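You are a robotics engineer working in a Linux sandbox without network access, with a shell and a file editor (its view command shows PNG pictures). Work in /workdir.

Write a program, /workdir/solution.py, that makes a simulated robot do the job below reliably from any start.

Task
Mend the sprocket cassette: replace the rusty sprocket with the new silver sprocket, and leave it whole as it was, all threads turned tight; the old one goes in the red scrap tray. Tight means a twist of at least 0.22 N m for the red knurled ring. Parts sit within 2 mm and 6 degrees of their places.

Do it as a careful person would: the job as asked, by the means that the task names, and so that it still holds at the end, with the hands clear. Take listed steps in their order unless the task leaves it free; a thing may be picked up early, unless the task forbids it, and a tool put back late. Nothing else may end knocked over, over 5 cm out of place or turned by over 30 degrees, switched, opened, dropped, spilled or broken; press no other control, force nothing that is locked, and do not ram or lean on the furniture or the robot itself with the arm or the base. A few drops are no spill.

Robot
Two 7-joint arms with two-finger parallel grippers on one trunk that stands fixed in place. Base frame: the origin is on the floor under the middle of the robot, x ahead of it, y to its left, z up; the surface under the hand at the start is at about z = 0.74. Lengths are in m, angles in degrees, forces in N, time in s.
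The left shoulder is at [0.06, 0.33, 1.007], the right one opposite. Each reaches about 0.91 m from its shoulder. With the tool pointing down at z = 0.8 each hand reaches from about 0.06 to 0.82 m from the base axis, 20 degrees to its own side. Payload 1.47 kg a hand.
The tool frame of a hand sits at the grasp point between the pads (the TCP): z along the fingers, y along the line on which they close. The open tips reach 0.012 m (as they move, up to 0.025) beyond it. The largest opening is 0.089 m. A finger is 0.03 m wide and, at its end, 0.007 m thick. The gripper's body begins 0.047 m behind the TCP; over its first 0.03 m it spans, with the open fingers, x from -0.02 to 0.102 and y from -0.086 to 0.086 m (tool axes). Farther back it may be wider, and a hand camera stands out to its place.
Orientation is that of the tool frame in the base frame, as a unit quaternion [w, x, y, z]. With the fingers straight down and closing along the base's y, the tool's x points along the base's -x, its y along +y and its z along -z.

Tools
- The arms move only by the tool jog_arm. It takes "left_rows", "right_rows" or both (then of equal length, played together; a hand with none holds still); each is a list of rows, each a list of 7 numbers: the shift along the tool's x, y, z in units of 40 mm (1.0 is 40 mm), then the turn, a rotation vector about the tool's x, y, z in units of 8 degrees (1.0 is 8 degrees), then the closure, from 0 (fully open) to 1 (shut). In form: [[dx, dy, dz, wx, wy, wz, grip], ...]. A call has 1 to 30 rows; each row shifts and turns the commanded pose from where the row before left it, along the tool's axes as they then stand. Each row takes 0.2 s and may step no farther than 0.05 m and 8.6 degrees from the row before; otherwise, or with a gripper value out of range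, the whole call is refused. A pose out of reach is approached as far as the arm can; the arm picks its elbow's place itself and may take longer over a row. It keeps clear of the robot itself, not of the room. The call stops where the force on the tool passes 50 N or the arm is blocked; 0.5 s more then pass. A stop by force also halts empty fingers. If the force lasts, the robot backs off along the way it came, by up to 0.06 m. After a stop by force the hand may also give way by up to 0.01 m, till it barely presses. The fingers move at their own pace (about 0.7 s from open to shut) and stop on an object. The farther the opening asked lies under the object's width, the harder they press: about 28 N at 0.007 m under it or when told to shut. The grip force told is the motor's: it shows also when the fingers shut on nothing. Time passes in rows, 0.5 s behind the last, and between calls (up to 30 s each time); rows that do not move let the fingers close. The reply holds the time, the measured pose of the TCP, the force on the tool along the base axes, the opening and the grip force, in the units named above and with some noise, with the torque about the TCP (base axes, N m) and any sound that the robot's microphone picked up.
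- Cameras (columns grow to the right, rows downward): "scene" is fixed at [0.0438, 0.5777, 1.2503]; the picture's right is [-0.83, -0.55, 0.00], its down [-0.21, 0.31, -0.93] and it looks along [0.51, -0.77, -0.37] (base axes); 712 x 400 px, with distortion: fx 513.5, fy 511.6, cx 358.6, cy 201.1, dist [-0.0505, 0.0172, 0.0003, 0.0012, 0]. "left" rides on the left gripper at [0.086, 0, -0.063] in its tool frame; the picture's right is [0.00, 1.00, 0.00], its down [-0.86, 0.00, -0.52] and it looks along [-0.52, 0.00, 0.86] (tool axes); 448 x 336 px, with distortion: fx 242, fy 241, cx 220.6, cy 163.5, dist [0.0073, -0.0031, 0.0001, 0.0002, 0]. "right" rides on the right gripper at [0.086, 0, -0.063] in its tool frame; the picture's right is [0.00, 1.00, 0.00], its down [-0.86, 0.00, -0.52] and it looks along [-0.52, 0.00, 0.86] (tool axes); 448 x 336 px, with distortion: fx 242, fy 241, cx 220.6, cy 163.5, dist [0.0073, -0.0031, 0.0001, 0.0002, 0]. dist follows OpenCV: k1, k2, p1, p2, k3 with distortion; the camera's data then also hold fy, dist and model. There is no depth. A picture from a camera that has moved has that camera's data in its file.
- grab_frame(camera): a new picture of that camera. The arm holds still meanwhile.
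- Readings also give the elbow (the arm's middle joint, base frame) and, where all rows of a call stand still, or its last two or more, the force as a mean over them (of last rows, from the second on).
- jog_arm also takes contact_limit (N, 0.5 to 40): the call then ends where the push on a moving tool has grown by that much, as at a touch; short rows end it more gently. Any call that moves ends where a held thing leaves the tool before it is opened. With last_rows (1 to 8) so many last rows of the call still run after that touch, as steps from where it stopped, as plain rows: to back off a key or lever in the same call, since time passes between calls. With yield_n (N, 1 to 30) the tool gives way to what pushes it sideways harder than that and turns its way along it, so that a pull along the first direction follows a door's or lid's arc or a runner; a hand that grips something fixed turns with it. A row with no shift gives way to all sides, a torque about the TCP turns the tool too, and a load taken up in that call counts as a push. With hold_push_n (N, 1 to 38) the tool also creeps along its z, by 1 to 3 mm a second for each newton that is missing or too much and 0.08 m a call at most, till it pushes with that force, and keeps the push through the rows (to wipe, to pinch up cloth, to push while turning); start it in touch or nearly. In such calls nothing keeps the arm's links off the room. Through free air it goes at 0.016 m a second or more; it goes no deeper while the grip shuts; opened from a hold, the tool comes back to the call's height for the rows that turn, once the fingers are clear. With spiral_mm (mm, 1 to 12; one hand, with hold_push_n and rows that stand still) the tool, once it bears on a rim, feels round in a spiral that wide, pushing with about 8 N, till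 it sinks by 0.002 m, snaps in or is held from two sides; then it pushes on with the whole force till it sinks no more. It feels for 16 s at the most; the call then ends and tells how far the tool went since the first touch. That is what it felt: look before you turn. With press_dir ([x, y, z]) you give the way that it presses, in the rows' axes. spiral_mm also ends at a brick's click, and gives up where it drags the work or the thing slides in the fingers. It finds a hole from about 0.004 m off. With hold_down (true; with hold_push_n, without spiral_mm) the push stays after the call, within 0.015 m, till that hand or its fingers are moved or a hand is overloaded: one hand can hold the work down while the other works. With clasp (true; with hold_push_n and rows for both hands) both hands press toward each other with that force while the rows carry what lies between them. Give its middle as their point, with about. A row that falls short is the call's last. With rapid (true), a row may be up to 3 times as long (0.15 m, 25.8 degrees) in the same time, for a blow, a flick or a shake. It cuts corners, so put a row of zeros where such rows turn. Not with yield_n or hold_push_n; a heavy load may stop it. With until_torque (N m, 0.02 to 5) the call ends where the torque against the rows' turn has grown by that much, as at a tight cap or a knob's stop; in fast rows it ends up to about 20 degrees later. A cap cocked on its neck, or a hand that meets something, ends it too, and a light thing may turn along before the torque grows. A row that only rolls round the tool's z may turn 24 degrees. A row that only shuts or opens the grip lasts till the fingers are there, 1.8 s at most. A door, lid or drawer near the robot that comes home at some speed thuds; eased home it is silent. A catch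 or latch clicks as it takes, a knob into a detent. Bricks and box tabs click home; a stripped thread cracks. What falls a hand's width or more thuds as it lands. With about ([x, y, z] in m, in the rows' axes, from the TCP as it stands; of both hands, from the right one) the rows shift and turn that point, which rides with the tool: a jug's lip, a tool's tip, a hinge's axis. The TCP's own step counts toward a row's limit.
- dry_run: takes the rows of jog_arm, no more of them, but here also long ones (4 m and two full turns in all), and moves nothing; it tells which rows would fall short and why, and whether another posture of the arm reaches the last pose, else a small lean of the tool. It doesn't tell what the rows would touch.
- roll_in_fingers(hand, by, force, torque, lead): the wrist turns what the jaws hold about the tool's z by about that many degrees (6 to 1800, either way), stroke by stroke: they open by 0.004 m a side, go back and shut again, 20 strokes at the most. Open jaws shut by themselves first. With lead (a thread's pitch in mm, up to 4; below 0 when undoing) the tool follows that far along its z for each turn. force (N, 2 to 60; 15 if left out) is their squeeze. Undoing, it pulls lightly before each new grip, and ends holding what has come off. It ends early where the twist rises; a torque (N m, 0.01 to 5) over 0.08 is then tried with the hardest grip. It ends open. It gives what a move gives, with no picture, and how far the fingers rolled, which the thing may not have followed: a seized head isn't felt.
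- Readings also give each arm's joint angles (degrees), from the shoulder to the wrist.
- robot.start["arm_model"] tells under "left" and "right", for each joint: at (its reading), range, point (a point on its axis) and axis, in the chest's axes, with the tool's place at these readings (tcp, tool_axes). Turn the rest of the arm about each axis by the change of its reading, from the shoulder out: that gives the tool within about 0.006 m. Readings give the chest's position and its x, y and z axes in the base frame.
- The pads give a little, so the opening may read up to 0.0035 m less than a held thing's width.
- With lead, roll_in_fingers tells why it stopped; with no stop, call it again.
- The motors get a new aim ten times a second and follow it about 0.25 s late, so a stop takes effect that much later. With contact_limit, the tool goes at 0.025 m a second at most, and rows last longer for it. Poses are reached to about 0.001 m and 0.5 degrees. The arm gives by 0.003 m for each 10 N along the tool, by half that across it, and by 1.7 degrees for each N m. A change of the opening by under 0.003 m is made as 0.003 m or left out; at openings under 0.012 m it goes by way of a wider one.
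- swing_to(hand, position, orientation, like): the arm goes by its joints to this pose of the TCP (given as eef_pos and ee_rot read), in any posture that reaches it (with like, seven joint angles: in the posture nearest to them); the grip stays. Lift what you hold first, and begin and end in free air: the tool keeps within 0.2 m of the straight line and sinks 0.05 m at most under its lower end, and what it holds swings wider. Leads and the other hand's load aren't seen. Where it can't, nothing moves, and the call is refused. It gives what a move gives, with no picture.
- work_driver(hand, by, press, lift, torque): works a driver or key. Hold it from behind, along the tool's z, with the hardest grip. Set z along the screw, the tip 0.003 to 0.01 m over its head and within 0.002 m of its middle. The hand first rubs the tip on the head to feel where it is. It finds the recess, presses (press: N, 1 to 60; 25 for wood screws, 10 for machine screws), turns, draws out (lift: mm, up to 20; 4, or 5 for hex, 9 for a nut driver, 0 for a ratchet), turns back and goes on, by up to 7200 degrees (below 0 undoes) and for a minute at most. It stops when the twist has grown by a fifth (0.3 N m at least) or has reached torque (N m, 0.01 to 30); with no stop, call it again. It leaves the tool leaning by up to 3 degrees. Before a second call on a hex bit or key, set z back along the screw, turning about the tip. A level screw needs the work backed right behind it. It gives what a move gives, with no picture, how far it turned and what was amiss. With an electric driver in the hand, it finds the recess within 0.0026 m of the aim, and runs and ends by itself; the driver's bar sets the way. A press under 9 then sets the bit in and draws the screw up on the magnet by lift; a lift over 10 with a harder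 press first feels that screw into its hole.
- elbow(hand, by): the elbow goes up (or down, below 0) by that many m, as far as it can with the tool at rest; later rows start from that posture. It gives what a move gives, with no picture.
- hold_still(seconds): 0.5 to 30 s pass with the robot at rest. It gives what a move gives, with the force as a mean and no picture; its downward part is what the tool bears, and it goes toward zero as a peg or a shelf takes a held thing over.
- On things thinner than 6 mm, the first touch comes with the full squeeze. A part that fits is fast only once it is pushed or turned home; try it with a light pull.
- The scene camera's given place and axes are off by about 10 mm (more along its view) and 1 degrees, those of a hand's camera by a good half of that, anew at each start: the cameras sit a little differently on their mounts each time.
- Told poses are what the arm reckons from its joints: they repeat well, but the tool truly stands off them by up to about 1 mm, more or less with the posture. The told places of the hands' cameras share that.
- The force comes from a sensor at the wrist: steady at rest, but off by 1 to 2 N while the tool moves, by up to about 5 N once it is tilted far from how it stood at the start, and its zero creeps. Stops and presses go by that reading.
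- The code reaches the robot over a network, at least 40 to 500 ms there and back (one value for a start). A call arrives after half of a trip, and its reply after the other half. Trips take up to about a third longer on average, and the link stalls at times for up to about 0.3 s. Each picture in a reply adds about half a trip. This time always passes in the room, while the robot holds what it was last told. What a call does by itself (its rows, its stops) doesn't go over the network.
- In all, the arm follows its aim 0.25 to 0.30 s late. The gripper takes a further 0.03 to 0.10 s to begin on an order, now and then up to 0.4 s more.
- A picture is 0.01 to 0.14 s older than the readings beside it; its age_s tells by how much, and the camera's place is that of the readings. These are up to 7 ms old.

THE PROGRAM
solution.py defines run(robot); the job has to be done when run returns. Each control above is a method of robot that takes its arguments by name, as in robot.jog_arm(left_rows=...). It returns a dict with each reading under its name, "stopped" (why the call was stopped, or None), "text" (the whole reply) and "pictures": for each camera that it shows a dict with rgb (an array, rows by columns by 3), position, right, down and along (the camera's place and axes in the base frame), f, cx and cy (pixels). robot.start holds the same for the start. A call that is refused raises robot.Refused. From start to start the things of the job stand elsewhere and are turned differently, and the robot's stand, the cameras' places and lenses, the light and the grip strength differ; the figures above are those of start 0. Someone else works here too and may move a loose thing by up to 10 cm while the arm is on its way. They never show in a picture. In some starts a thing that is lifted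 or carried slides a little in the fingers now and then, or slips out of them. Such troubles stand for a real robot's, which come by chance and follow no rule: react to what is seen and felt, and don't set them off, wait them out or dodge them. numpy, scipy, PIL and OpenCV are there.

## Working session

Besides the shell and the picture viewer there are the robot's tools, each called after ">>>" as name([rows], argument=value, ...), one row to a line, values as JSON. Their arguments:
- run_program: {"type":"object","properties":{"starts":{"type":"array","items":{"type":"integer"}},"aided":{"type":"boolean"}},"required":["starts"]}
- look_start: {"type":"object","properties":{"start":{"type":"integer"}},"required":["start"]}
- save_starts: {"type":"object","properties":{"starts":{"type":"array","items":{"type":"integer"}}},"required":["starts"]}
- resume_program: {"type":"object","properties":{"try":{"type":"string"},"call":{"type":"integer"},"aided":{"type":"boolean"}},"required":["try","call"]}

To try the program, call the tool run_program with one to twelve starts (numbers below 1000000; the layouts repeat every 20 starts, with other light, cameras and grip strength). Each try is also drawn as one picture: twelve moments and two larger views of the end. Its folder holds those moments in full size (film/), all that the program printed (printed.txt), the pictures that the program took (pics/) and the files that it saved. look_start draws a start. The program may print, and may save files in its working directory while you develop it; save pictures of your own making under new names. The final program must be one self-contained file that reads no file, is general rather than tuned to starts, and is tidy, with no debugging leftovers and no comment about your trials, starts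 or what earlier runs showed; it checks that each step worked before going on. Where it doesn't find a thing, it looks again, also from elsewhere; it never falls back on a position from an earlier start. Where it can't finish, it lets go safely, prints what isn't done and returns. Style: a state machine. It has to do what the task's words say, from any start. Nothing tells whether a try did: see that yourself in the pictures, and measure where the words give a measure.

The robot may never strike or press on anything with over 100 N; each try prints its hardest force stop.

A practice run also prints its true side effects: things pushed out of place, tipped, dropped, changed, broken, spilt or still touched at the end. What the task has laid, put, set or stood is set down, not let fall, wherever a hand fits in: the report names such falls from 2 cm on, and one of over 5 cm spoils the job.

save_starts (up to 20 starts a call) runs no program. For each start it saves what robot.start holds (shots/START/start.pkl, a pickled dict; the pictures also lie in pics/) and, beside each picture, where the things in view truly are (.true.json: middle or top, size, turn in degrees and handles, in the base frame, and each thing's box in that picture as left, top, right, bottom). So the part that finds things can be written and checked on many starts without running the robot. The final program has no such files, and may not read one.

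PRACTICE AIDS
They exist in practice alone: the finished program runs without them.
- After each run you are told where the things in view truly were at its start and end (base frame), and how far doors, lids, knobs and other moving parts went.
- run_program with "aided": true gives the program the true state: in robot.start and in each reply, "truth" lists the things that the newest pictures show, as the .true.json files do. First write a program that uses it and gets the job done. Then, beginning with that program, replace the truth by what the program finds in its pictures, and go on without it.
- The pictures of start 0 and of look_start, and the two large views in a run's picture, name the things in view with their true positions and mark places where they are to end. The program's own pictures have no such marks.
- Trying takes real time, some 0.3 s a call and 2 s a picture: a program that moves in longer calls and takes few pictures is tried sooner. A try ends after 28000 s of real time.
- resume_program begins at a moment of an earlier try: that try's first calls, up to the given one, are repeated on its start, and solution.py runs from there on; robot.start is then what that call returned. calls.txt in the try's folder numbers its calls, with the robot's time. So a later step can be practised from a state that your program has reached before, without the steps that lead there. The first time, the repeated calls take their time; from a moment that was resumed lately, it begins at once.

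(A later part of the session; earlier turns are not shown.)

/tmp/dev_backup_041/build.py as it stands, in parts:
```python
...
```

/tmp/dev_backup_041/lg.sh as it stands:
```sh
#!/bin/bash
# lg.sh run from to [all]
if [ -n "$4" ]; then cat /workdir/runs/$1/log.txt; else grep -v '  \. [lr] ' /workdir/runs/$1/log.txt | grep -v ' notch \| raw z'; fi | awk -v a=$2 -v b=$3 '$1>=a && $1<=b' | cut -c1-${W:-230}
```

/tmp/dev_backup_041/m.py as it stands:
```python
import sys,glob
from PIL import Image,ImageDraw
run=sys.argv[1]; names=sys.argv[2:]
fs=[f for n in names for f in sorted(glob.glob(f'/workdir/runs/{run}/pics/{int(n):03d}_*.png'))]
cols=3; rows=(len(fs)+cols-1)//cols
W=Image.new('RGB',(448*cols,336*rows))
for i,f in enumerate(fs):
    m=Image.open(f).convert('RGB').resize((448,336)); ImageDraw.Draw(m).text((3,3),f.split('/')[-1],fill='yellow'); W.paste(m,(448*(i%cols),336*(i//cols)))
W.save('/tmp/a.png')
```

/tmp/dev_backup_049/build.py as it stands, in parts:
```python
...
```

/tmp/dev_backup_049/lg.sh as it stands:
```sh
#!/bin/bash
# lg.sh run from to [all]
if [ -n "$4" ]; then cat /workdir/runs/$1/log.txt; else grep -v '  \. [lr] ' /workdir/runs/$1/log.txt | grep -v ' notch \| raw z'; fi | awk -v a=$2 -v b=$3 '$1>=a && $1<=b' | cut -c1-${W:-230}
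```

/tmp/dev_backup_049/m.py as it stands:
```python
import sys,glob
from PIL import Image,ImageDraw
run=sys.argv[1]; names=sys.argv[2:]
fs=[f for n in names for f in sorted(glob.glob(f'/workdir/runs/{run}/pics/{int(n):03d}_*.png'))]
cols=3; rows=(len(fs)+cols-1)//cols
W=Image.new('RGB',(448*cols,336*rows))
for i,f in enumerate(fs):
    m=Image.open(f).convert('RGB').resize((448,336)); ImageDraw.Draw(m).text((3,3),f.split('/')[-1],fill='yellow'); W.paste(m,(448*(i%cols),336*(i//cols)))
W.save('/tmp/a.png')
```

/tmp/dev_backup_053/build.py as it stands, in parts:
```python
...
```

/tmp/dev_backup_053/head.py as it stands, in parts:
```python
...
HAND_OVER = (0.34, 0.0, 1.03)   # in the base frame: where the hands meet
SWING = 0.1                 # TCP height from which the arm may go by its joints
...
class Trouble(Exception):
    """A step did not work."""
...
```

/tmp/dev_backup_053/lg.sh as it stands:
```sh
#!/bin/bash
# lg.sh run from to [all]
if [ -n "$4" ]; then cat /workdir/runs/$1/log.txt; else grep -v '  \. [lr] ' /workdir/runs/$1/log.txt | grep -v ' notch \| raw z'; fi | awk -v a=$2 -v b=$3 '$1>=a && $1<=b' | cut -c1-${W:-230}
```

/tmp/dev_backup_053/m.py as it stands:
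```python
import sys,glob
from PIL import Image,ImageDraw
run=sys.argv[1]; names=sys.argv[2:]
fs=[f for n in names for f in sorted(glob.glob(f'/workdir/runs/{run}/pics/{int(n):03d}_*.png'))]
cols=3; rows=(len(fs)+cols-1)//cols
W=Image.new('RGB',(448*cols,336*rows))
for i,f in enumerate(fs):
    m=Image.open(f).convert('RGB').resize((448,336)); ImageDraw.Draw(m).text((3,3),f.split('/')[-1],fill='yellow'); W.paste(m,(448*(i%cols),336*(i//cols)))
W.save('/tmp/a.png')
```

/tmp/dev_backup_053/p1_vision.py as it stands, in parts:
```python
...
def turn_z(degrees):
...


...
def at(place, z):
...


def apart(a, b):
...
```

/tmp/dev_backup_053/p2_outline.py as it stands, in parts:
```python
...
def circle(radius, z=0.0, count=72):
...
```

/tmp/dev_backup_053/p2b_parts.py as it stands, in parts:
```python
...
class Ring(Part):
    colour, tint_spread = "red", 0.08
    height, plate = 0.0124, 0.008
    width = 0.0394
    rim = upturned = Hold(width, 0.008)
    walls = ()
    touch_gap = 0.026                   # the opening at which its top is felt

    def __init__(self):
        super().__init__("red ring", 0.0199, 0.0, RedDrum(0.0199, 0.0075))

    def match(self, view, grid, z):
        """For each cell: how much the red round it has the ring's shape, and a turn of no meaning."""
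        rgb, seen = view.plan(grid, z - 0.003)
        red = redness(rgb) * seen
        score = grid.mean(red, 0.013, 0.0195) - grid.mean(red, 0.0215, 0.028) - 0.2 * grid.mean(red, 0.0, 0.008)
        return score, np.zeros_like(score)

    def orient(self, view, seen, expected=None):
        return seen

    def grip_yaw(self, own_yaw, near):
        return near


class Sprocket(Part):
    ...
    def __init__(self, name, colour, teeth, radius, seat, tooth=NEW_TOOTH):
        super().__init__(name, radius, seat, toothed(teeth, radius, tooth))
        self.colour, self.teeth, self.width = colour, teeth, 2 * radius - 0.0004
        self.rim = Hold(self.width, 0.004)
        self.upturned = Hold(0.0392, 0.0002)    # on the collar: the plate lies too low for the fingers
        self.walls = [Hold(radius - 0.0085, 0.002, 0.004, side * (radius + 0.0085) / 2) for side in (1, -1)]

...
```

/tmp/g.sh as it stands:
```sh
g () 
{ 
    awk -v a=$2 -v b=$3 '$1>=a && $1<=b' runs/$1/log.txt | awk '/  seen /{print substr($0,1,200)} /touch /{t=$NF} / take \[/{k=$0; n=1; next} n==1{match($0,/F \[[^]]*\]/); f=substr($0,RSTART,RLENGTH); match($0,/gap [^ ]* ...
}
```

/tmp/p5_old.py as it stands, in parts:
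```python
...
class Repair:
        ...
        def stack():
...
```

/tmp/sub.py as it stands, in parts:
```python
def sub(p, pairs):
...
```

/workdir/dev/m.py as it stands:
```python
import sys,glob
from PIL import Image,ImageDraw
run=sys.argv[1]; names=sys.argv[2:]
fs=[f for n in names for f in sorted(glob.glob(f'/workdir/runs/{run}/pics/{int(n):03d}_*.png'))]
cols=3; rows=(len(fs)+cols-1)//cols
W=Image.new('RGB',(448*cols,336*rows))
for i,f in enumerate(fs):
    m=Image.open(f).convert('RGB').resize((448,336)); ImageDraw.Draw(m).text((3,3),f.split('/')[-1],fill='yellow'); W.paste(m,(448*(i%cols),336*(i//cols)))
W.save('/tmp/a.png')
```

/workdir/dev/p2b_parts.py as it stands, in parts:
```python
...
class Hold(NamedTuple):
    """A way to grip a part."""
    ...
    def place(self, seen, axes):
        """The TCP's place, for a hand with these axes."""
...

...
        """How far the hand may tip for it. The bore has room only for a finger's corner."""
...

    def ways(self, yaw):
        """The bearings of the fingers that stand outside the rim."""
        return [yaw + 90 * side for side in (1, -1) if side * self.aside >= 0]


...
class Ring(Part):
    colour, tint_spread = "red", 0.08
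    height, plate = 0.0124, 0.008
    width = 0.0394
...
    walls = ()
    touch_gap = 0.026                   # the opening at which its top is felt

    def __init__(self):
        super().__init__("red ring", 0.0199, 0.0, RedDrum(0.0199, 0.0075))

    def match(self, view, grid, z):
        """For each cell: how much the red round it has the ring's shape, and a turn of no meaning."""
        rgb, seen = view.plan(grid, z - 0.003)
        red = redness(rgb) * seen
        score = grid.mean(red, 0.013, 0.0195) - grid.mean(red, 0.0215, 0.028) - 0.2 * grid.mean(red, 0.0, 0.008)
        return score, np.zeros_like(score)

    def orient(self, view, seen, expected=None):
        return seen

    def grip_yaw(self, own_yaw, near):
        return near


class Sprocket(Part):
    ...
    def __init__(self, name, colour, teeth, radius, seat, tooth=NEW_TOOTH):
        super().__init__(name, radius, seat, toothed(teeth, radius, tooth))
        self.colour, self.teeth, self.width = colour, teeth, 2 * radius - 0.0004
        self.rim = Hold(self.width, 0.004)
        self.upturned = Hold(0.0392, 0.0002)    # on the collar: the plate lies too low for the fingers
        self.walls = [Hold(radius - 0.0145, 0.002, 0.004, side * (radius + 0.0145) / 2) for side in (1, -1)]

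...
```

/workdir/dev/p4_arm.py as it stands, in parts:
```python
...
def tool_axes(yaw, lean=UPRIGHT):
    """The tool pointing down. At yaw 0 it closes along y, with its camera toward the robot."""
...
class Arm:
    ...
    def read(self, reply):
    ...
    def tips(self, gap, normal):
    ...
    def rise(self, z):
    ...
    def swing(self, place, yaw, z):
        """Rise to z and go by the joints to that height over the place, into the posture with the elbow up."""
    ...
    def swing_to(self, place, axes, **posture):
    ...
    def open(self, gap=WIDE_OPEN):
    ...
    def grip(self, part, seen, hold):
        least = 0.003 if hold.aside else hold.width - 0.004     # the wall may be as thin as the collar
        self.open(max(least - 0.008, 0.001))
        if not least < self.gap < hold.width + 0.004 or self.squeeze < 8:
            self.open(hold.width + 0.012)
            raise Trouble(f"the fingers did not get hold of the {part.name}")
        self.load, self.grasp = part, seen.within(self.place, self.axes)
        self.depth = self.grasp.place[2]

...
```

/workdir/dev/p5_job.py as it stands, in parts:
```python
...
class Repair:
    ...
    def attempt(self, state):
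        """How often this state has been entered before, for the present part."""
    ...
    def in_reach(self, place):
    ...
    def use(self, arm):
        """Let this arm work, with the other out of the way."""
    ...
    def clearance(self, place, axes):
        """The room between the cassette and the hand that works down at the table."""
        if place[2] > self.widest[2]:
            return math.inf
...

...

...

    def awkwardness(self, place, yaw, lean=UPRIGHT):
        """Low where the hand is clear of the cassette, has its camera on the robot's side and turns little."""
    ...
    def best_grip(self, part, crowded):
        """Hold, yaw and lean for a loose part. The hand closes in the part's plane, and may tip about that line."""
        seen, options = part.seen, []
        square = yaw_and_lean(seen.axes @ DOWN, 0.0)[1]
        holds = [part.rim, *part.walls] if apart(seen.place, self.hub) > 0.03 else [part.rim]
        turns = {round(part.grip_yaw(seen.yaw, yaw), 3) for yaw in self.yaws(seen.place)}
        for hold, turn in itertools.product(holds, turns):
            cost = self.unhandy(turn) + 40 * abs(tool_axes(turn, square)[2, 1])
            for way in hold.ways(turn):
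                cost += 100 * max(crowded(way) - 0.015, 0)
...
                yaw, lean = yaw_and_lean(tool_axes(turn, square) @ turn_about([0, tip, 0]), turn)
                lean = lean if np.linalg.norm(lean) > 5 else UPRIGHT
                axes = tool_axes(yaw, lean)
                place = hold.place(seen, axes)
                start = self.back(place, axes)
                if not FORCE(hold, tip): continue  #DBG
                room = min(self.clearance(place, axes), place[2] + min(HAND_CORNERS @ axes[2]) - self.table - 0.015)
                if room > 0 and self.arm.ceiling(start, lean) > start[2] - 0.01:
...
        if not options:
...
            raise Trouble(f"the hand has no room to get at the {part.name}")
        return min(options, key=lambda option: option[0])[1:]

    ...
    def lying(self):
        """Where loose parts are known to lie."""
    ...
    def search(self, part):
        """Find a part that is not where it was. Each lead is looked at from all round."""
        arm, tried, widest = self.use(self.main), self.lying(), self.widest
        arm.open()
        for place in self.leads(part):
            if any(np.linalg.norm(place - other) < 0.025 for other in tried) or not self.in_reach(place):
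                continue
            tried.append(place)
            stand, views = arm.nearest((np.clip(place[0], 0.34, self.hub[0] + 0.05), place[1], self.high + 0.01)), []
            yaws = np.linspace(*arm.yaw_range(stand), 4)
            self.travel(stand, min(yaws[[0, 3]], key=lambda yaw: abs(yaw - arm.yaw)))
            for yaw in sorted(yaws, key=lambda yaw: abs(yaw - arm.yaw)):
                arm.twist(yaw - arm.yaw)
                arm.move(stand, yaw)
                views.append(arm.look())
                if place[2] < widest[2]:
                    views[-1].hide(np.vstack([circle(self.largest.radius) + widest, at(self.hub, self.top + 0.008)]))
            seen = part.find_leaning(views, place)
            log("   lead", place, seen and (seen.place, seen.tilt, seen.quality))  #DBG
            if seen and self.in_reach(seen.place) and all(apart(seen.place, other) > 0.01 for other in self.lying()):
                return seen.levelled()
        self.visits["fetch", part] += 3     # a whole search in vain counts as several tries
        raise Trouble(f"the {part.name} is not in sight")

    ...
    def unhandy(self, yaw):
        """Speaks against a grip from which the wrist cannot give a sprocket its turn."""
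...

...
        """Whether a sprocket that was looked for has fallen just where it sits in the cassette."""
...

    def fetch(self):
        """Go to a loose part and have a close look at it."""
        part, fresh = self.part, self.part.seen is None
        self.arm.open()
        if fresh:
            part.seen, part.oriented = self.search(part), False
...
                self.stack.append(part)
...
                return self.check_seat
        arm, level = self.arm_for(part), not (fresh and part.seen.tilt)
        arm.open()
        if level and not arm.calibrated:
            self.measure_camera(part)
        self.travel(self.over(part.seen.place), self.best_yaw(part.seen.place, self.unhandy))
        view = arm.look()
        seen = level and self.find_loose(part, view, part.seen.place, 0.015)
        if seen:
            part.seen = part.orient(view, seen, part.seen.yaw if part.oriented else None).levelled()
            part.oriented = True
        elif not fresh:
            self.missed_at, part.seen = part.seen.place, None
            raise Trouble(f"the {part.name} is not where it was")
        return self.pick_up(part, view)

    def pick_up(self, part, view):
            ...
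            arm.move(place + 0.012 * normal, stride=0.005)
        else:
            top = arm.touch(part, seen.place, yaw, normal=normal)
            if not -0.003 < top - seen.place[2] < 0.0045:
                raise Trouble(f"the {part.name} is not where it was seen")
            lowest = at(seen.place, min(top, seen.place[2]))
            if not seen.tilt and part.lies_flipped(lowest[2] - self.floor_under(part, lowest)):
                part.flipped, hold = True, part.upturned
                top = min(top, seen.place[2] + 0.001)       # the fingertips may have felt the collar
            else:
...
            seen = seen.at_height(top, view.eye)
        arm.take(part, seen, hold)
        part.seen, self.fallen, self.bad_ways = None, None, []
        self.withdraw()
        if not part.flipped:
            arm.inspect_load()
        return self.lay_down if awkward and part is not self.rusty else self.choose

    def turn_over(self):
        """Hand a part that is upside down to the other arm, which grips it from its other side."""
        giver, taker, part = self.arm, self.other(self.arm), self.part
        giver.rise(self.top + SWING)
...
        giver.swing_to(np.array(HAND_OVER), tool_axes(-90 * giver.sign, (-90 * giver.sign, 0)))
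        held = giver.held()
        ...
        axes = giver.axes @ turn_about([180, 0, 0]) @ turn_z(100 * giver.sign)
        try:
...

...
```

```bash
cd /workdir; cp -r dev /tmp/dev_backup_053; cat > /tmp/e.py <<'EOF'
exec(open('/tmp/sub.py').read())
sub('p5_job.py',[
("""        x, y, _ = (self.widest - place) @ axes
        wrist = math.hypot(x, y) - 0.053
        fingers = math.hypot(max(abs(x) - 0.025, 0), max(abs(y) - 0.088, 0))
        camera = math.hypot(max(-x, x - 0.125, 0), max(abs(y) - 0.035, 0))
        return min(wrist, fingers, camera) - self.largest.radius
""","""        x, y, _ = ((circle(self.largest.radius) + self.widest - place) @ axes).T

        def beside(x, y):
            return np.hypot(np.maximum(x, 0), np.maximum(y, 0))

        wrist = np.hypot(x, y) - 0.052
        fingers = beside(abs(x) - 0.025, abs(y) - 0.088)
        camera = beside(abs(x - 0.062) - 0.062, abs(y) - 0.035)
        return float(np.min([wrist, fingers, camera]))
"""),
("""            cost = self.unhandy(turn) + 12 * (bool(hold.aside) != bool(seen.tilt))
""","""            cost = self.unhandy(turn) + 40 * abs((turn_z(turn) @ seen.axes[:, 2] * 0 + tool_axes(turn, square)[:, 1])[2])
""".replace("(turn_z(turn) @ seen.axes[:, 2] * 0 + tool_axes(turn, square)[:, 1])[2]","tool_axes(turn, square)[2, 1]")),
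("""                cost += sum(10 * max(math.cos(math.radians(way - bad)), 0) ** 4 for bad in self.bad_ways)
            for tip in np.outer((0, 7) if hold.aside else (0, 7, 11, 15, 20, 25, 32, 40, 50), (1, -1)).flat:
""","""                cost += sum(20 * max(math.cos(math.radians(way - bad)), 0) ** 4 for bad in self.bad_ways)
            for tip in np.outer(hold.tips(), (1, -1)).flat:
"""),
("""                    options.append((cost + 2.5 * abs(tip) + self.awkwardness(place, yaw, lean), hold, yaw, lean))
""","""                    risk = 20 + 0.7 * abs(tip) if hold.aside else 2.5 * abs(tip)
                    options.append((cost + risk + self.awkwardness(place, yaw, lean), hold, yaw, lean))
"""),
("""        if not options:
            raise Trouble(f"the hand has no room""","""        if not options:
            self.missed_at, part.seen = seen.place, None
            raise Trouble(f"the hand has no room"""),
("""            part.seen, part.oriented = self.search(part), False
        arm, level""","""            part.seen, part.oriented = self.search(part), False
            if self.on_seat(part):
                self.stack.append(part)
                self.fallen = part.seen = None
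                return self.check_seat
        arm, level"""),
("""    def fetch(self):
""","""    def on_seat(self, part):
        \"\"\"Whether a sprocket that was looked for has fallen just where it sits in the cassette.\"\"\"
        off = np.linalg.norm(part.seen.place - at(self.hub, self.top + part.seat))
        return part is not self.ring and off < 0.0035 and not part.seen.tilt

    def fetch(self):
"""),
("""                top = min(top, seen.place[2] + 0.001)       # the fingertips may have felt the collar
            hold = hold._replace(bite=min(hold.bite, top - self.table - 0.0008), more=min(0.0002 * seen.tilt, 0.005))
""","""                top = min(top, seen.place[2] + 0.001)       # the fingertips may have felt the collar
            else:
                hold = hold._replace(bite=min(hold.bite, top - self.table - 0.0008), more=min(seen.tilt, 25) / 5000)
"""),
("""        giver.rise(self.top + SWING)
        giver.swing_to(""","""        giver.rise(self.top + SWING)
        if self.attempt(self.turn_over) or giver.place[1] * giver.sign < 0.05:
            aside = 0.2 + 0.05 * (self.attempt(self.turn_over) % 3)
            giver.swing(np.array(HAND_OVER) + [0.02, aside * giver.sign, 0], 0.0, self.top + SWING)
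        giver.swing_to("""),
])
sub('p2b_parts.py',[
("""    def ways(self, yaw):
""","""    def tips(self):
        \"\"\"How far the hand may tip for it. The bore has room only for a finger's corner.\"\"\"
        return (17, 25, 32, 40, 50) if self.aside else (0, 7, 11, 15, 20, 25, 32, 40, 50)

    def ways(self, yaw):
"""),
("""    rim = upturned = Hold(width, 0.008)
""","""    rim, upturned = Hold(width, 0.008), Hold(width, 0.007)
"""),
("""[Hold(radius - 0.0085, 0.002, 0.004, side * (radius + 0.0085) / 2) for side in (1, -1)]""",
 """[Hold(radius - 0.0145, 0.002, 0.004, side * (radius + 0.0145) / 2) for side in (1, -1)]"""),
])
sub('p4_arm.py',[("least = 0.006 if hold.aside","least = 0.003 if hold.aside")])
EOF
python3 /tmp/e.py && python3 dev/build.py && awk 'length>120 && !/#DBG/' dev/p*.py dev/head.py; cat dev/x8.py dev/x3.py; grep -n "tips(" dev/p*.py
```

```text
1898 lines
class _Done(Exception): pass
def run(robot):
    job = make_job(robot); part = job.fallen or job.part
    put = Repair.put
    def _put(self, floor):
        self.arm.look(); put(self, floor); self.arm.look()
        if not part.flipped and PUTS[0] <= 0: raise _Done
        PUTS[0] -= 1
    def _fit(self): self.arm.look(); raise _Done
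    _fit.__name__ = "fit"
    Repair.put, Repair.fit = _put, _fit
    try: job.run()
    except _Done: print("test ends here")
PUTS = [1]
def run(robot):
    job = make_job(robot); part = job.part = job.arm.load
    try:
        job.turn_over(); job.lay_down()
        job.fallen = part
        job.run()
    except _Stop: print("test ends here")
dev/p2b_parts.py:16:    def tips(self):
dev/p4_arm.py:24:def fingertips(gap):
dev/p4_arm.py:33:    return axes @ [end, 0, fingertips(gap)] - 0.006 * abs(slant) * normal
dev/p4_arm.py:85:    def tips(self, gap, normal):
dev/p4_arm.py:231:        start = place - self.tips(part.touch_gap, normal) + (slack + 0.002) * normal
dev/p4_arm.py:237:        top = place[2] + (self.place + self.tips(self.gap, normal) - place) @ normal
dev/p4_arm.py:261:        tip = fingertips(self.gap) + 0.0005
dev/p5_job.py:190:            for tip in np.outer(hold.tips(), (1, -1)).flat:
dev/p5_job.py:380:        arm.move(at(self.hub, self.top - 0.005 + fingertips(ring.width)), yaw, stride=0.004)
dev/p5_job.py:751:            taker.move(top.place - (fingertips(part.width) + 0.004) * axes[:, 2], stride=0.02)
dev/p5_job.py:785:            return min(arm.held().place[2] - part.height, arm.place[2] - fingertips(arm.gap)) - floor
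```

```bash
cd /workdir; cat > /tmp/e.py <<'EOF'
exec(open('/tmp/sub.py').read())
sub('p2b_parts.py',[("    def tips(self):","    def tippings(self):")])
sub('p5_job.py',[("hold.tips()","hold.tippings()"),
("arm, tried, widest = self.use(self.main), self.lying(), self.widest","arm, tried, widest = self.use(self.main), [], self.widest"),
("""            if seen and self.in_reach(seen.place) and all(apart(seen.place, other) > 0.01 for other in self.lying()):
""","""            if seen and self.in_reach(seen.place):
"""),
])
EOF
python3 /tmp/e.py; python3 dev/build.py; W=220 dev/lg.sh 053_start36 1170 1400 | grep -v 'PIC [0-9]* *$' | head -50; ls runs/053_start36 | grep -v state_; ls runs/053_start36/film
```

```text
1898 lines
1172.7    take [0.06 0.004 0. 0.] deep 0.7032
1177.4    in hand silver sprocket offset [-0.9629 0.1226 16.26] deep 0.0722 moved [0.3326 -0.6831 0.0701] 0.1537 tilt 1.19 q 0.9613 at [0.6306 0.2142 0.8592]
1177.4 STATE fit silver sprocket #739
1180.3 DROP silver sprocket [659.90 133.60 942.70] from hub 57.51
1180.3 PRINT the silver sprocket slipped (test)
1180.3 STATE note_loss silver sprocket #741
1181.4 STATE fetch silver sprocket #744
1193.6    leaning []
1193.6    lead [0.6599 0.1336 0.7502] None
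1214.4    leaning [[0.3656 59.31 2] [0.3653 59.94 2] [0.364 59.48 1]]
1214.4    lead [0.6799 0.0797 0.8868] None
1229.0    from afar None
1233.1    from afar None
1237.8    from afar None
1243.7    from afar None
1248.8    from afar None
1253.2    from afar None
1259.0    from afar None
1264.7    from afar None
1269.4    from afar None
1275.1    from afar None
1282.2    from afar None
1287.0    from afar None
1287.0    patch [0.8559 0.1997] 0.4479
1287.0    patch [0.8559 0.4177] 0.1741
1287.0    patch [0.3359 -0.2423] 0.165
1308.3    leaning []
1308.3    lead [0.3359 -0.2423 0.7602] None
1308.3    patch [0.5239 0.1177] 0.1098
1308.3    patch [0.3419 0.4017] 0.1084
1330.2    leaning []
1330.2    lead [0.3419 0.4017 0.7602] None
1330.2 PRINT the silver sprocket is not in sight
1330.2 STATE fetch silver sprocket #825
1352.4    leaning []
1352.4    lead [0.6599 0.1336 0.7502] None
1372.9    leaning [[0.3917 58.38 2] [0.3901 58.19 2] [0.3539 59.86 2]]
1372.9    lead [0.6799 0.0797 0.8868] None
1383.5    from afar None
1387.5    from afar None
1392.2    from afar None
1398.1    from afar [[0.5276 0.1169 0.7376] 21.10 0.5251]
calls.txt
film
film.png
log.txt
pics
printed.txt
solution.py
00_0s.png
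01_52s.png
02_114s.png
03_175s.png
04_271s.png
05_409s.png
06_627s.png
07_777s.png
08_923s.png
09_1112s.png
10_1392s.png
11_1647s.png
```

```bash
cd /workdir; ls runs/053_start36/pics | grep scene | tail -2; ls runs/053_start36/pics | wc -l; f=$(ls runs/053_start36/pics/*scene.png | tail -1); n=$(basename $f | cut -c1-3); n=$((10#$n)); python3 dev/m.py 053_start36 $n $((n+1)) $((n+2)) $((n+3)) $((n+4)) $((n+10)) $((n+12)) $((n+13)) $((n+16))
```

```text
802_scene.json
802_scene.png
478
```

View /tmp/a.png

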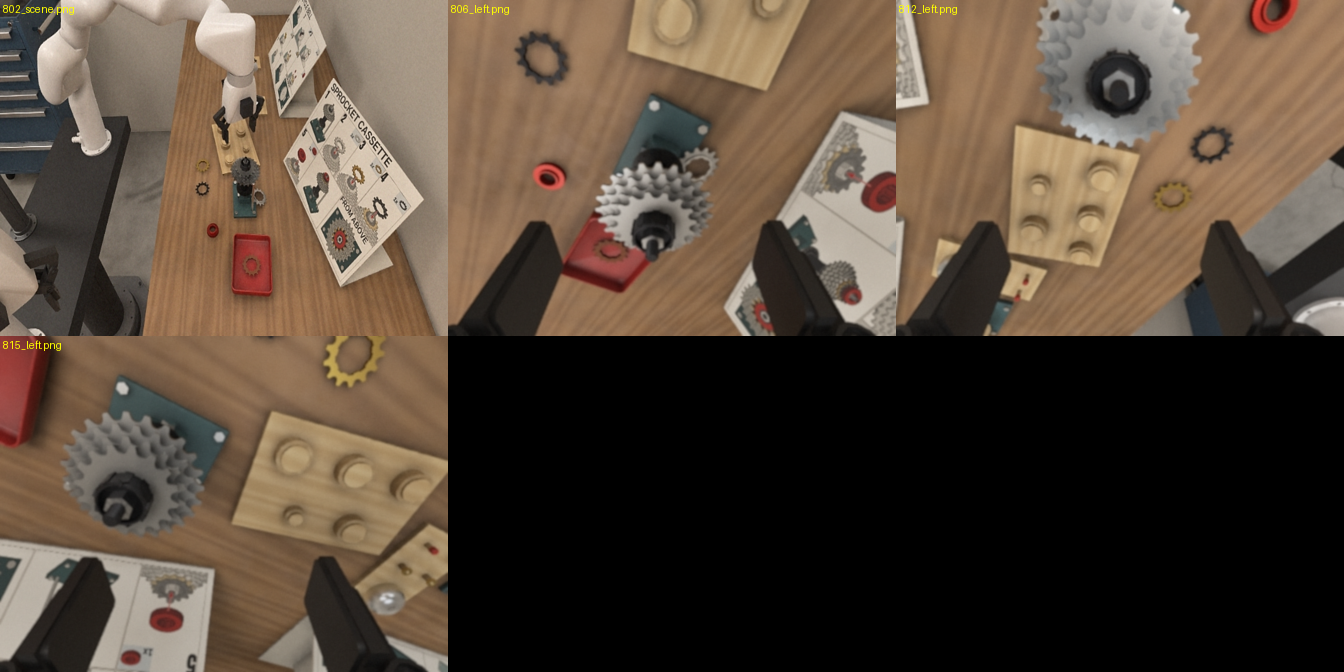

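```bash
cd /workdir; python3 dev/build.py dev/x4.py
```

```text
1924 lines
```

>>> run_program(starts=[21,26,29,33,28,25,22,31], aided=true)

```text
start 21: the program ran to its end; ended at 1510 s after 957 calls; force stops 0; side effects: none; picture: runs/054_start21/film.png
truly, at the start (base frame, m): new silver sprocket middle [0.611, 0.237, 0.766], turned -91.0 degrees; gold sprocket middle [0.68, 0.08, 0.879], turned -90.0 degrees; black sprocket middle [0.68, 0.08, 0.884], turned -90.0 degrees; red knurled ring middle [0.68, 0.08, 0.888], turned -90.0 degrees; rusty sprocket middle [0.68, 0.08, 0.874], turned -90.0 degrees; scrap tray top [0.572, -0.088, 0.744], turned -89.0 degrees; red scrap tray middle [0.572, -0.088, 0.752], turned -89.0 degrees
truly, at the end (base frame, m): new silver sprocket middle [0.68, 0.08, 0.874], turned -90.0 degrees; gold sprocket middle [0.68, 0.08, 0.879], turned -90.0 degrees; black sprocket middle [0.68, 0.08, 0.884], turned 30.0 degrees; red knurled ring middle [0.68, 0.08, 0.888], turned -158.0 degrees; rusty sprocket middle [0.571, -0.09, 0.746], turned -123.0 degrees; scrap tray top [0.572, -0.088, 0.744], turned -88.0 degrees
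154s the red ring slipped (test)
266s the black sprocket slipped (test)
418s the rusty sprocket slipped (test)
556s the silver sprocket slipped (test)
622s the gold sprocket is not where it was
698s the gold sprocket slipped (test)
799s the gold sprocket slipped (test)
895s the gold sprocket slipped (test)
990s the gold sprocket slipped (test)
1045s the gold sprocket slipped (test)
1168s the gold sprocket slipped (test)
1510s The cassette is mended and the rusty sprocket lies in the scrap tray.

start 26: the program ran to its end; ended at 2437 s after 1572 calls; force stops 1, the hardest at 50 N; side effects: none; picture: runs/054_start26/film.png
truly, at the start (base frame, m): new silver sprocket middle [0.472, 0.051, 0.766], turned -60.0 degrees; gold sprocket middle [0.53, -0.07, 0.879], turned -90.0 degrees; black sprocket middle [0.53, -0.07, 0.884], turned -90.0 degrees; red knurled ring middle [0.53, -0.07, 0.888], turned -90.0 degrees; rusty sprocket middle [0.53, -0.07, 0.874], turned -90.0 degrees; scrap tray top [0.537, -0.231, 0.744], turned -100.0 degrees; sprocket board middle [0.466, 0.136, 0.754], turned -60.0 degrees; red peg cap middle [0.505, 0.318, 0.763], turned -90.0 degrees; brass striker ring middle [0.551, 0.318, 0.763], turned -90.0 degrees
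truly, at the end (base frame, m): new silver sprocket middle [0.53, -0.07, 0.874], turned -90.0 degrees; gold sprocket middle [0.53, -0.07, 0.879], turned -90.0 degrees; black sprocket middle [0.53, -0.07, 0.884], turned 150.0 degrees; red knurled ring middle [0.53, -0.07, 0.888], turned 87.0 degrees; rusty sprocket middle [0.538, -0.235, 0.746], turned 67.0 degrees; scrap tray top [0.537, -0.234, 0.744], turned -98.0 degrees
136s the red ring slipped (test)
218s the black sprocket slipped (test)
290s the gold sprocket slipped (test)
352s the gold sprocket slipped (test)
435s the fingers do not get round the gold sprocket
486s the fingers do not get round the gold sprocket
537s the fingers do not get round the gold sprocket
589s the fingers did not get hold of the gold sprocket
636s the fingers did not get hold of the gold sprocket
698s the gold sprocket slipped (test)
794s the gold sprocket slipped (test)
882s the fingers did not get hold of the gold sprocket
967s the rusty sprocket slipped (test)
1196s the rusty sprocket is not in sight
1454s the rusty sprocket is not in sight
1613s the rusty sprocket is not seen in the tray
1664s the silver sprocket slipped (test)
1881s the silver sprocket slipped (test)
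2040s the gold sprocket slipped (test)
2438s The cassette is mended and the rusty sprocket lies in the scrap tray.

start 29: the program ran to its end; ended at 1083 s after 607 calls; force stops 0; side effects: none; picture: runs/054_start29/film.png
truly, at the start (base frame, m): new silver sprocket middle [0.571, 0.212, 0.766], turned -90.0 degrees; gold sprocket middle [0.58, 0.08, 0.879], turned -90.0 degrees; black sprocket middle [0.58, 0.08, 0.884], turned -90.0 degrees; red knurled ring middle [0.58, 0.08, 0.888], turned -90.0 degrees; rusty sprocket middle [0.58, 0.08, 0.874], turned -90.0 degrees; scrap tray top [0.553, -0.106, 0.744], turned -76.0 degrees; red scrap tray middle [0.553, -0.106, 0.752], turned -76.0 degrees
truly, at the end (base frame, m): new silver sprocket middle [0.571, 0.212, 0.766], turned -90.0 degrees; gold sprocket middle [0.58, 0.08, 0.879], turned -90.0 degrees; black sprocket middle [0.58, 0.08, 0.884], turned -90.0 degrees; red knurled ring middle [0.4, 0.058, 0.76], turned -15.0 degrees; rusty sprocket middle [0.58, 0.08, 0.874], turned -90.0 degrees; scrap tray top [0.553, -0.106, 0.744], turned -76.0 degrees
170s the red ring slipped (test)
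262s the red ring slipped (test)
356s the red ring slipped (test)
412s the red ring slipped (test)
457s the red ring is not where it was seen
512s the red ring is not where it was seen
568s the red ring is not where it was seen
623s the red ring is not where it was seen
680s the red ring is not where it was seen
736s the red ring is not where it was seen
793s the red ring is not where it was seen
849s the red ring is not where it was seen
903s the red ring is not where it was seen
960s the red ring is not where it was seen
1014s the red ring is not where it was seen
1068s the red ring is not where it was seen
1083s Not done: the rusty sprocket is not in the scrap tray; the silver sprocket is not on the hub; the red ring is not on the hub; the ring is not tightened.

start 33: the program ran to its end; ended at 1880 s after 1100 calls; force stops 0; side effects: none; picture: runs/054_start33/film.png
truly, at the start (base frame, m): new silver sprocket middle [0.419, 0.074, 0.766], turned -113.0 degrees; gold sprocket middle [0.58, -0.02, 0.879], turned -90.0 degrees; black sprocket middle [0.58, -0.02, 0.884], turned -90.0 degrees; red knurled ring middle [0.58, -0.02, 0.888], turned -90.0 degrees; rusty sprocket middle [0.58, -0.02, 0.874], turned -90.0 degrees; scrap tray top [0.562, -0.241, 0.744], turned -119.0 degrees; sprocket board middle [0.484, 0.128, 0.754], turned -113.0 degrees
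truly, at the end (base frame, m): new silver sprocket middle [0.58, -0.02, 0.874], turned -90.0 degrees; gold sprocket middle [0.547, -0.075, 0.75], turned 24.0 degrees; black sprocket middle [0.421, -0.039, 0.742], turned -89.0 degrees; red knurled ring middle [0.445, -0.11, 0.746], turned -17.0 degrees; rusty sprocket middle [0.562, -0.241, 0.746], turned -46.0 degrees; scrap tray top [0.561, -0.24, 0.744], turned -119.0 degrees; red scrap tray middle [0.561, -0.24, 0.752], turned -119.0 degrees; sprocket board middle [0.484, 0.128, 0.754], turned -114.0 degrees; cassette leaflet middle [0.898, 0.032, 0.873], turned -79.0 degrees; red peg cap middle [0.555, 0.42, 0.763], turned -90.0 degrees; red peg cap middle [0.555, 0.368, 0.763], turned -90.0 degrees
162s the red ring slipped (test)
245s the fingers do not get round the red ring
301s the fingers do not get round the red ring
371s the red ring slipped (test)
581s the rusty sprocket slipped (test)
660s the rusty sprocket slipped (test)
862s the silver sprocket slipped (test)
959s the gold sprocket slipped (test)
1062s the gold sprocket slipped (test)
1160s the gold sprocket slipped (test)
1258s the fingers do not get round the gold sprocket
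1318s the fingers do not get round the gold sprocket
1379s the fingers do not get round the gold sprocket
1439s the fingers do not get round the gold sprocket
1492s the fingers do not get round the gold sprocket
1542s the fingers did not get hold of the gold sprocket
1600s the fingers do not get round the gold sprocket
1658s the fingers did not get hold of the gold sprocket
1716s the fingers do not get round the gold sprocket
1762s the fingers do not get round the gold sprocket
1816s the fingers did not get hold of the gold sprocket
1874s the fingers do not get round the gold sprocket
1879s the right arm did not get where it was sent
1879s Not done: the gold sprocket is not on the hub; the black sprocket is not on the hub; the red ring is not on the hub; the ring is not tightened.

start 28: the program ran to its end; ended at 1457 s after 1016 calls; force stops 0; side effects: none; picture: runs/054_start28/film.png
truly, at the start (base frame, m): new silver sprocket middle [0.55, 0.197, 0.766], turned -65.0 degrees; gold sprocket middle [0.63, 0.08, 0.879], turned -90.0 degrees; black sprocket middle [0.63, 0.08, 0.884], turned -90.0 degrees; red knurled ring middle [0.63, 0.08, 0.888], turned -90.0 degrees; rusty sprocket middle [0.63, 0.08, 0.874], turned -90.0 degrees; scrap tray top [0.513, -0.037, 0.744], turned -58.0 degrees
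truly, at the end (base frame, m): 
177s the black sprocket slipped (test)
248s the gold sprocket slipped (test)
366s the rusty sprocket slipped (test)
426s the rusty sprocket slipped (test)
484s the rusty sprocket slipped (test)
525s the rusty sprocket slipped out of the fingers
567s the fingers did not get hold of the rusty sprocket
573s the rusty sprocket is not where it was
700s the gold sprocket slipped (test)
788s the fingers do not get round the gold sprocket
816s the gold sprocket is not where it was seen
891s the black sprocket slipped (test)
973s the black sprocket slipped (test)
1061s the black sprocket slipped (test)
1107s the black sprocket slipped out of the fingers
1163s the black sprocket slipped (test)
1457s The cassette is mended and the rusty sprocket lies in the scrap tray.

start 25: the program ran to its end; ended at 1575 s after 965 calls; force stops 0; side effects: cassette large on the floor; cassette middle on the floor; picture: runs/054_start25/film.png
truly, at the start (base frame, m): new silver sprocket middle [0.499, 0.057, 0.766], turned -92.0 degrees; gold sprocket middle [0.53, -0.07, 0.879], turned -90.0 degrees; black sprocket middle [0.53, -0.07, 0.884], turned -90.0 degrees; red knurled ring middle [0.53, -0.07, 0.888], turned -90.0 degrees; rusty sprocket middle [0.53, -0.07, 0.874], turned -90.0 degrees; scrap tray top [0.485, -0.286, 0.744], turned -122.0 degrees; sprocket board middle [0.54, 0.131, 0.754], turned -92.0 degrees; red peg cap middle [0.505, 0.318, 0.763], turned -90.0 degrees; brass striker ring middle [0.551, 0.318, 0.763], turned -90.0 degrees
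truly, at the end (base frame, m): 
190s the black sprocket slipped (test)
329s the gold sprocket slipped (test)
427s the fingers did not get hold of the gold sprocket
490s the right arm did not get where it was sent
530s the rusty sprocket slipped (test)
665s the silver sprocket slipped (test)
763s the fingers did not get hold of the silver sprocket
831s the silver sprocket slipped (test)
979s the silver sprocket slipped (test)
1080s the silver sprocket slipped (test)
1166s the silver sprocket slipped (test)
1258s the silver sprocket slipped (test)
1359s the silver sprocket slipped (test)
1559s the right arm did not get where it was sent
1560s the right arm did not get where it was sent
1561s the right arm did not get where it was sent
1562s the right arm did not get where it was sent
1563s the right arm did not get where it was sent
1564s the right arm did not get where it was sent
1565s the right arm did not get where it was sent
1566s the right arm did not get where it was sent
1567s the right arm did not get where it was sent
1568s the right arm did not get where it was sent
1569s the right arm did not get where it was sent
1570s the right arm did not get where it was sent
1575s Not done: the silver sprocket is not on the hub; the gold sprocket is not on the hub; the black sprocket is not on the hub; the red ring is not on the hub; the ring is not tightened.

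start 22: the program ran to its end; ended at 962 s after 686 calls; force stops 0; side effects: cassette ring on the floor; picture: runs/054_start22/film.png
truly, at the start (base frame, m): new silver sprocket middle [0.543, 0.233, 0.766], turned -99.0 degrees; gold sprocket middle [0.58, 0.08, 0.879], turned -90.0 degrees; black sprocket middle [0.58, 0.08, 0.884], turned -90.0 degrees; red knurled ring middle [0.58, 0.08, 0.888], turned -90.0 degrees; rusty sprocket middle [0.58, 0.08, 0.874], turned -90.0 degrees; scrap tray top [0.56, -0.144, 0.744], turned -99.0 degrees
truly, at the end (base frame, m): new silver sprocket middle [0.543, 0.233, 0.766], turned -99.0 degrees; gold sprocket middle [0.58, 0.08, 0.879], turned -90.0 degrees; black sprocket middle [0.58, 0.08, 0.884], turned -90.0 degrees; rusty sprocket middle [0.58, 0.08, 0.874], turned -90.0 degrees; scrap tray top [0.56, -0.144, 0.744], turned -99.0 degrees; red peg cap middle [0.555, 0.468, 0.763], turned -90.0 degrees
151s the red ring slipped (test)
238s the red ring slipped (test)
283s the red ring slipped (test)
402s the red ring slipped out of the fingers
579s the red ring is not in sight
778s the red ring is not in sight
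957s the red ring is not in sight
962s Not done: the rusty sprocket is not in the scrap tray; the silver sprocket is not on the hub; the red ring is not on the hub; the ring is not tightened.

start 31: the program ran to its end; ended at 1989 s after 1083 calls; force stops 0; side effects: cassette middle on the floor; picture: runs/054_start31/film.png
truly, at the start (base frame, m): new silver sprocket middle [0.518, 0.093, 0.766], turned -127.0 degrees; gold sprocket middle [0.68, -0.02, 0.879], turned -90.0 degrees; black sprocket middle [0.68, -0.02, 0.884], turned -90.0 degrees; red knurled ring middle [0.68, -0.02, 0.888], turned -90.0 degrees; rusty sprocket middle [0.68, -0.02, 0.874], turned -90.0 degrees; scrap tray top [0.563, -0.119, 0.744], turned -85.0 degrees; red scrap tray middle [0.563, -0.119, 0.752], turned -85.0 degrees
truly, at the end (base frame, m): new silver sprocket middle [0.68, -0.02, 0.874], turned -90.0 degrees; gold sprocket middle [0.34, 0.185, 0.002], turned 33.0 degrees; black sprocket middle [0.621, -0.283, 0.742], turned 120.0 degrees; red knurled ring middle [0.489, 0.003, 0.746], turned -175.0 degrees; rusty sprocket middle [0.56, -0.118, 0.746], turned -142.0 degrees; scrap tray top [0.559, -0.118, 0.744], turned -85.0 degrees
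169s the red ring slipped (test)
220s the fingers do not get round the red ring
274s the red ring is not where it was seen
354s the red ring slipped (test)
485s the black sprocket slipped (test)
595s the black sprocket slipped (test)
699s the black sprocket slipped (test)
878s the rusty sprocket slipped (test)
1104s the gold sprocket slipped (test)
1214s the gold sprocket slipped (test)
1320s the gold sprocket slipped (test)
1419s the gold sprocket slipped (test)
1605s the gold sprocket is not in sight
1791s the gold sprocket is not in sight
1975s the gold sprocket is not in sight
1989s Not done: the gold sprocket is not on the hub; the black sprocket is not on the hub; the red ring is not on the hub; the ring is not tightened.
```

```bash
cd /workdir; python3 dev/drops.py 054 110; source /tmp/g.sh; g 054_start29 412 520 | cut -c1-200;  W=200 dev/lg.sh 054_start25 1359 1561 | grep -v 'PIC [0-9]* *$\|leaning\| notch' | tail -22
```

```text
== 054_start21 1509.6  hub [679.67 80.02] top
   153.8  red [0.555, 0.141, 0.746] t0 rx2 
   265.9  black [0.479, 0.243, 0.742] t0 rx3 
   418.3  rusty [0.599, -0.107, 0.746] t0 rx2 
   556.2  silver [0.612, 0.236, 0.766] t0 r<gold is not where it was>r 
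   697.6  gold [0.569, 0.037, 0.742] t0 r 
   799.3  gold [0.595, 0.07, 0.742] t0 W 
   895.0  gold [0.475, 0.035, 0.742] t0 r 
   990.3  gold [0.471, 0.036, 0.742] t0 r 
  1044.7  gold [0.503, 0.058, 0.742] t180 rFr 
  1167.7  gold [0.46, -0.031, 0.742] t0 rx3<The cassette is mended and rusty> 
== 054_start22  962.1  hub [580.40 81.39] top
   150.8  red [0.503, 0.152, 0.746] t180 r 
   237.8  red [0.48, 0.124, 0.746] t180 r 
   282.8  red [0.473, 0.125, 0.746] t180 rFr<red ring slipped out of fingers><red ring is not in sight>x3<Not done: rusty is not in> FAIL
== 054_start25 1574.7  hub [530.12 -70.28] to
   190.5  black [0.46, -0.013, 0.742] t0 Wr 
   329.4  gold [0.427, -0.164, 0.821] t148 W<fingers did not get hold of>W<right arm did not get where>r 
   529.5  rusty ? rx2 
   665.2  silver ? W<fingers did not get hold of>W 
   831.4  silver ? rx2 
   979.4  silver ? r 
  1079.9  silver ? r 
  1166.0  silver ? r 
  1257.5  silver ? r 
  1358.9  silver ? <right arm did not get where>x12<Not done: silver is not on> FAIL
== 054_start26 2437.5  hub [530.07 -70.68] to
   136.4  red [0.446, -0.134, 0.746] t180 rx2 
   218.3  black ? rx2 
   290.2  gold ? r 
   351.9  gold ? W<fingers do not get round gold>W<fingers do not get round gold>W<fingers do not get round gold>W<fingers did  
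   698.0  gold ? W 
   794.1  gold ? W<fingers did not get hold of>Wr 
   967.2  rusty ? <rusty is not in sight>x2W<rusty is not seen in tray>rx2 
  1664.4  silver ? rx2Frx2 
  1880.7  silver ? rx2Frx2 
  2040.5  gold ? rx3Frx2<The cassette is mended and rusty> 
== 054_start28 1457.3  hub [629.77 80.14] top
   177.2  black [0.439, 0.205, 0.742] t0 rx2 
   248.4  gold [0.433, 0.251, 0.743] t2 rx2 
   366.4  rusty [0.637, 0.081, 0.884] t26 r 
   426.2  rusty [0.637, 0.082, 0.884] t26 r 
   484.0  rusty [0.531, -0.028, 0.746] t180 r<rusty slipped out of fingers>r<fingers did not get hold of><rusty is not where it was>rx3 
   699.6  gold ? r<fingers do not get round gold><gold is not where it was>rx2 
   891.2  black ? Wr 
   972.6  black ? r 
  1061.1  black ? r<black slipped out of fingers>r 
  1163.0  black ? Wrx2<The cassette is mended and rusty> 
== 054_start29 1082.8  hub [580.14 80.50] top
   170.2  red [0.36, -0.046, 0.746] t0 r 
   261.5  red [0.404, 0.055, 0.746] t0 r 
   356.0  red [0.401, 0.065, 0.746] t0 r 
   411.8  red [0.4, 0.058, 0.76] t90 <red ring is not where it>x12<Not done: rusty is not in> FAIL
== 054_start31 1988.7  hub [680.72 -20.22] to
   168.6  red [0.563, -0.026, 0.758] t139 r<fingers do not get round red><red ring is not where it>r 
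   353.6  red [0.488, 0.004, 0.845] t0 rFrx2 
   485.2  black [0.686, -0.124, 0.742] t0 W 
   594.6  black [0.601, -0.421, 0.742] t0 r 
   698.9  black [0.595, -0.333, 0.742] t0 rx3 
   878.3  rusty [0.545, -0.085, 0.746] t0 rx3 
  1104.5  gold [0.654, -0.134, 0.742] t0 W 
  1213.7  gold [0.522, -0.398, 0.742] t180 rF 
  1320.5  gold [0.516, -0.399, 0.742] t180 rFr 
  1418.6  gold [0.34, 0.185, 0.002] t0 <gold is not in sight>x3<Not done: gold is not on> FAIL
== 054_start33 1879.4  hub [579.58 -19.85] to
   161.6  red [0.508, -0.017, 0.753] t160 r<fingers do not get round red>r<fingers do not get round red>r 
   370.9  red [0.524, -0.003, 0.752] t0 rx4 
   581.0  rusty [0.578, -0.024, 0.885] t26 r 
   659.5  rusty [0.565, -0.214, 0.746] t0 rx2 
   862.3  silver [0.419, 0.075, 0.766] t0 rx2 
   958.6  gold [0.477, -0.165, 0.742] t0 r 
  1061.5  gold [0.509, -0.122, 0.742] t0 r 
  1160.5  gold [0.545, -0.076, 0.75] t164 W<fingers do not get round gold>W<fingers do not get round gold>W<fingers do not get round gold>W<fingers do n FAIL
60 of 65
 434.1    seen red ring [400.51 60.08 760.31] -13.35 88.78 0.7989 yaw 284.22 76.27 lean [-61.68 16.25] room 0.0475 [0.0394 0.008 0. 0.]
 456.8 PRINT the red ring is not where it was seen
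 489.4    seen red ring [400.71 60.33 760.57] -4.07 88.00 0.6813 yaw 284.70 74.97 lean [-61.14 15.22] room 0.0459 [0.0394 0.008 0. 0.]
 512.4 PRINT the red ring is not where it was seen
1404.8    from afar [[0.6296 -0.1033 0.7459] 1.43 0.4154]
1409.6    from afar [[0.5938 -0.1584 0.7457] 2.20 0.43]
1415.6    from afar [[0.6086 -0.0017 0.7468] 3.51 0.4124]
1420.6    from afar None
1425.5    from afar None
1431.7    from afar None
1437.6    from afar None
1442.5    from afar None
1448.7    from afar None
1454.3    from afar [[0.1712 -0.6986 0.755] 33.84 0.5265]
1459.3    from afar None
1459.3    patch [0.7061 -0.2743] 0.309
1477.2    lead [0.7061 -0.2743 0.7613] None
1499.6    lead [0.1712 -0.6986 0.755] None
1499.6    patch [0.7161 0.0837] 0.2955
1522.4    lead [0.5938 -0.1584 0.7457] None
1522.4    patch [0.2021 -0.3943] 0.2603
1545.5    lead [0.2021 -0.3943 0.7613] [[0.1775 -0.3893 0.759] 50.18 0.8021]
1559.1 PRINT the right arm did not get where it was sent
1559.1 STATE fetch silver sprocket #951
1560.1 PRINT the right arm did not get where it was sent
1560.1 STATE fetch silver sprocket #952
```

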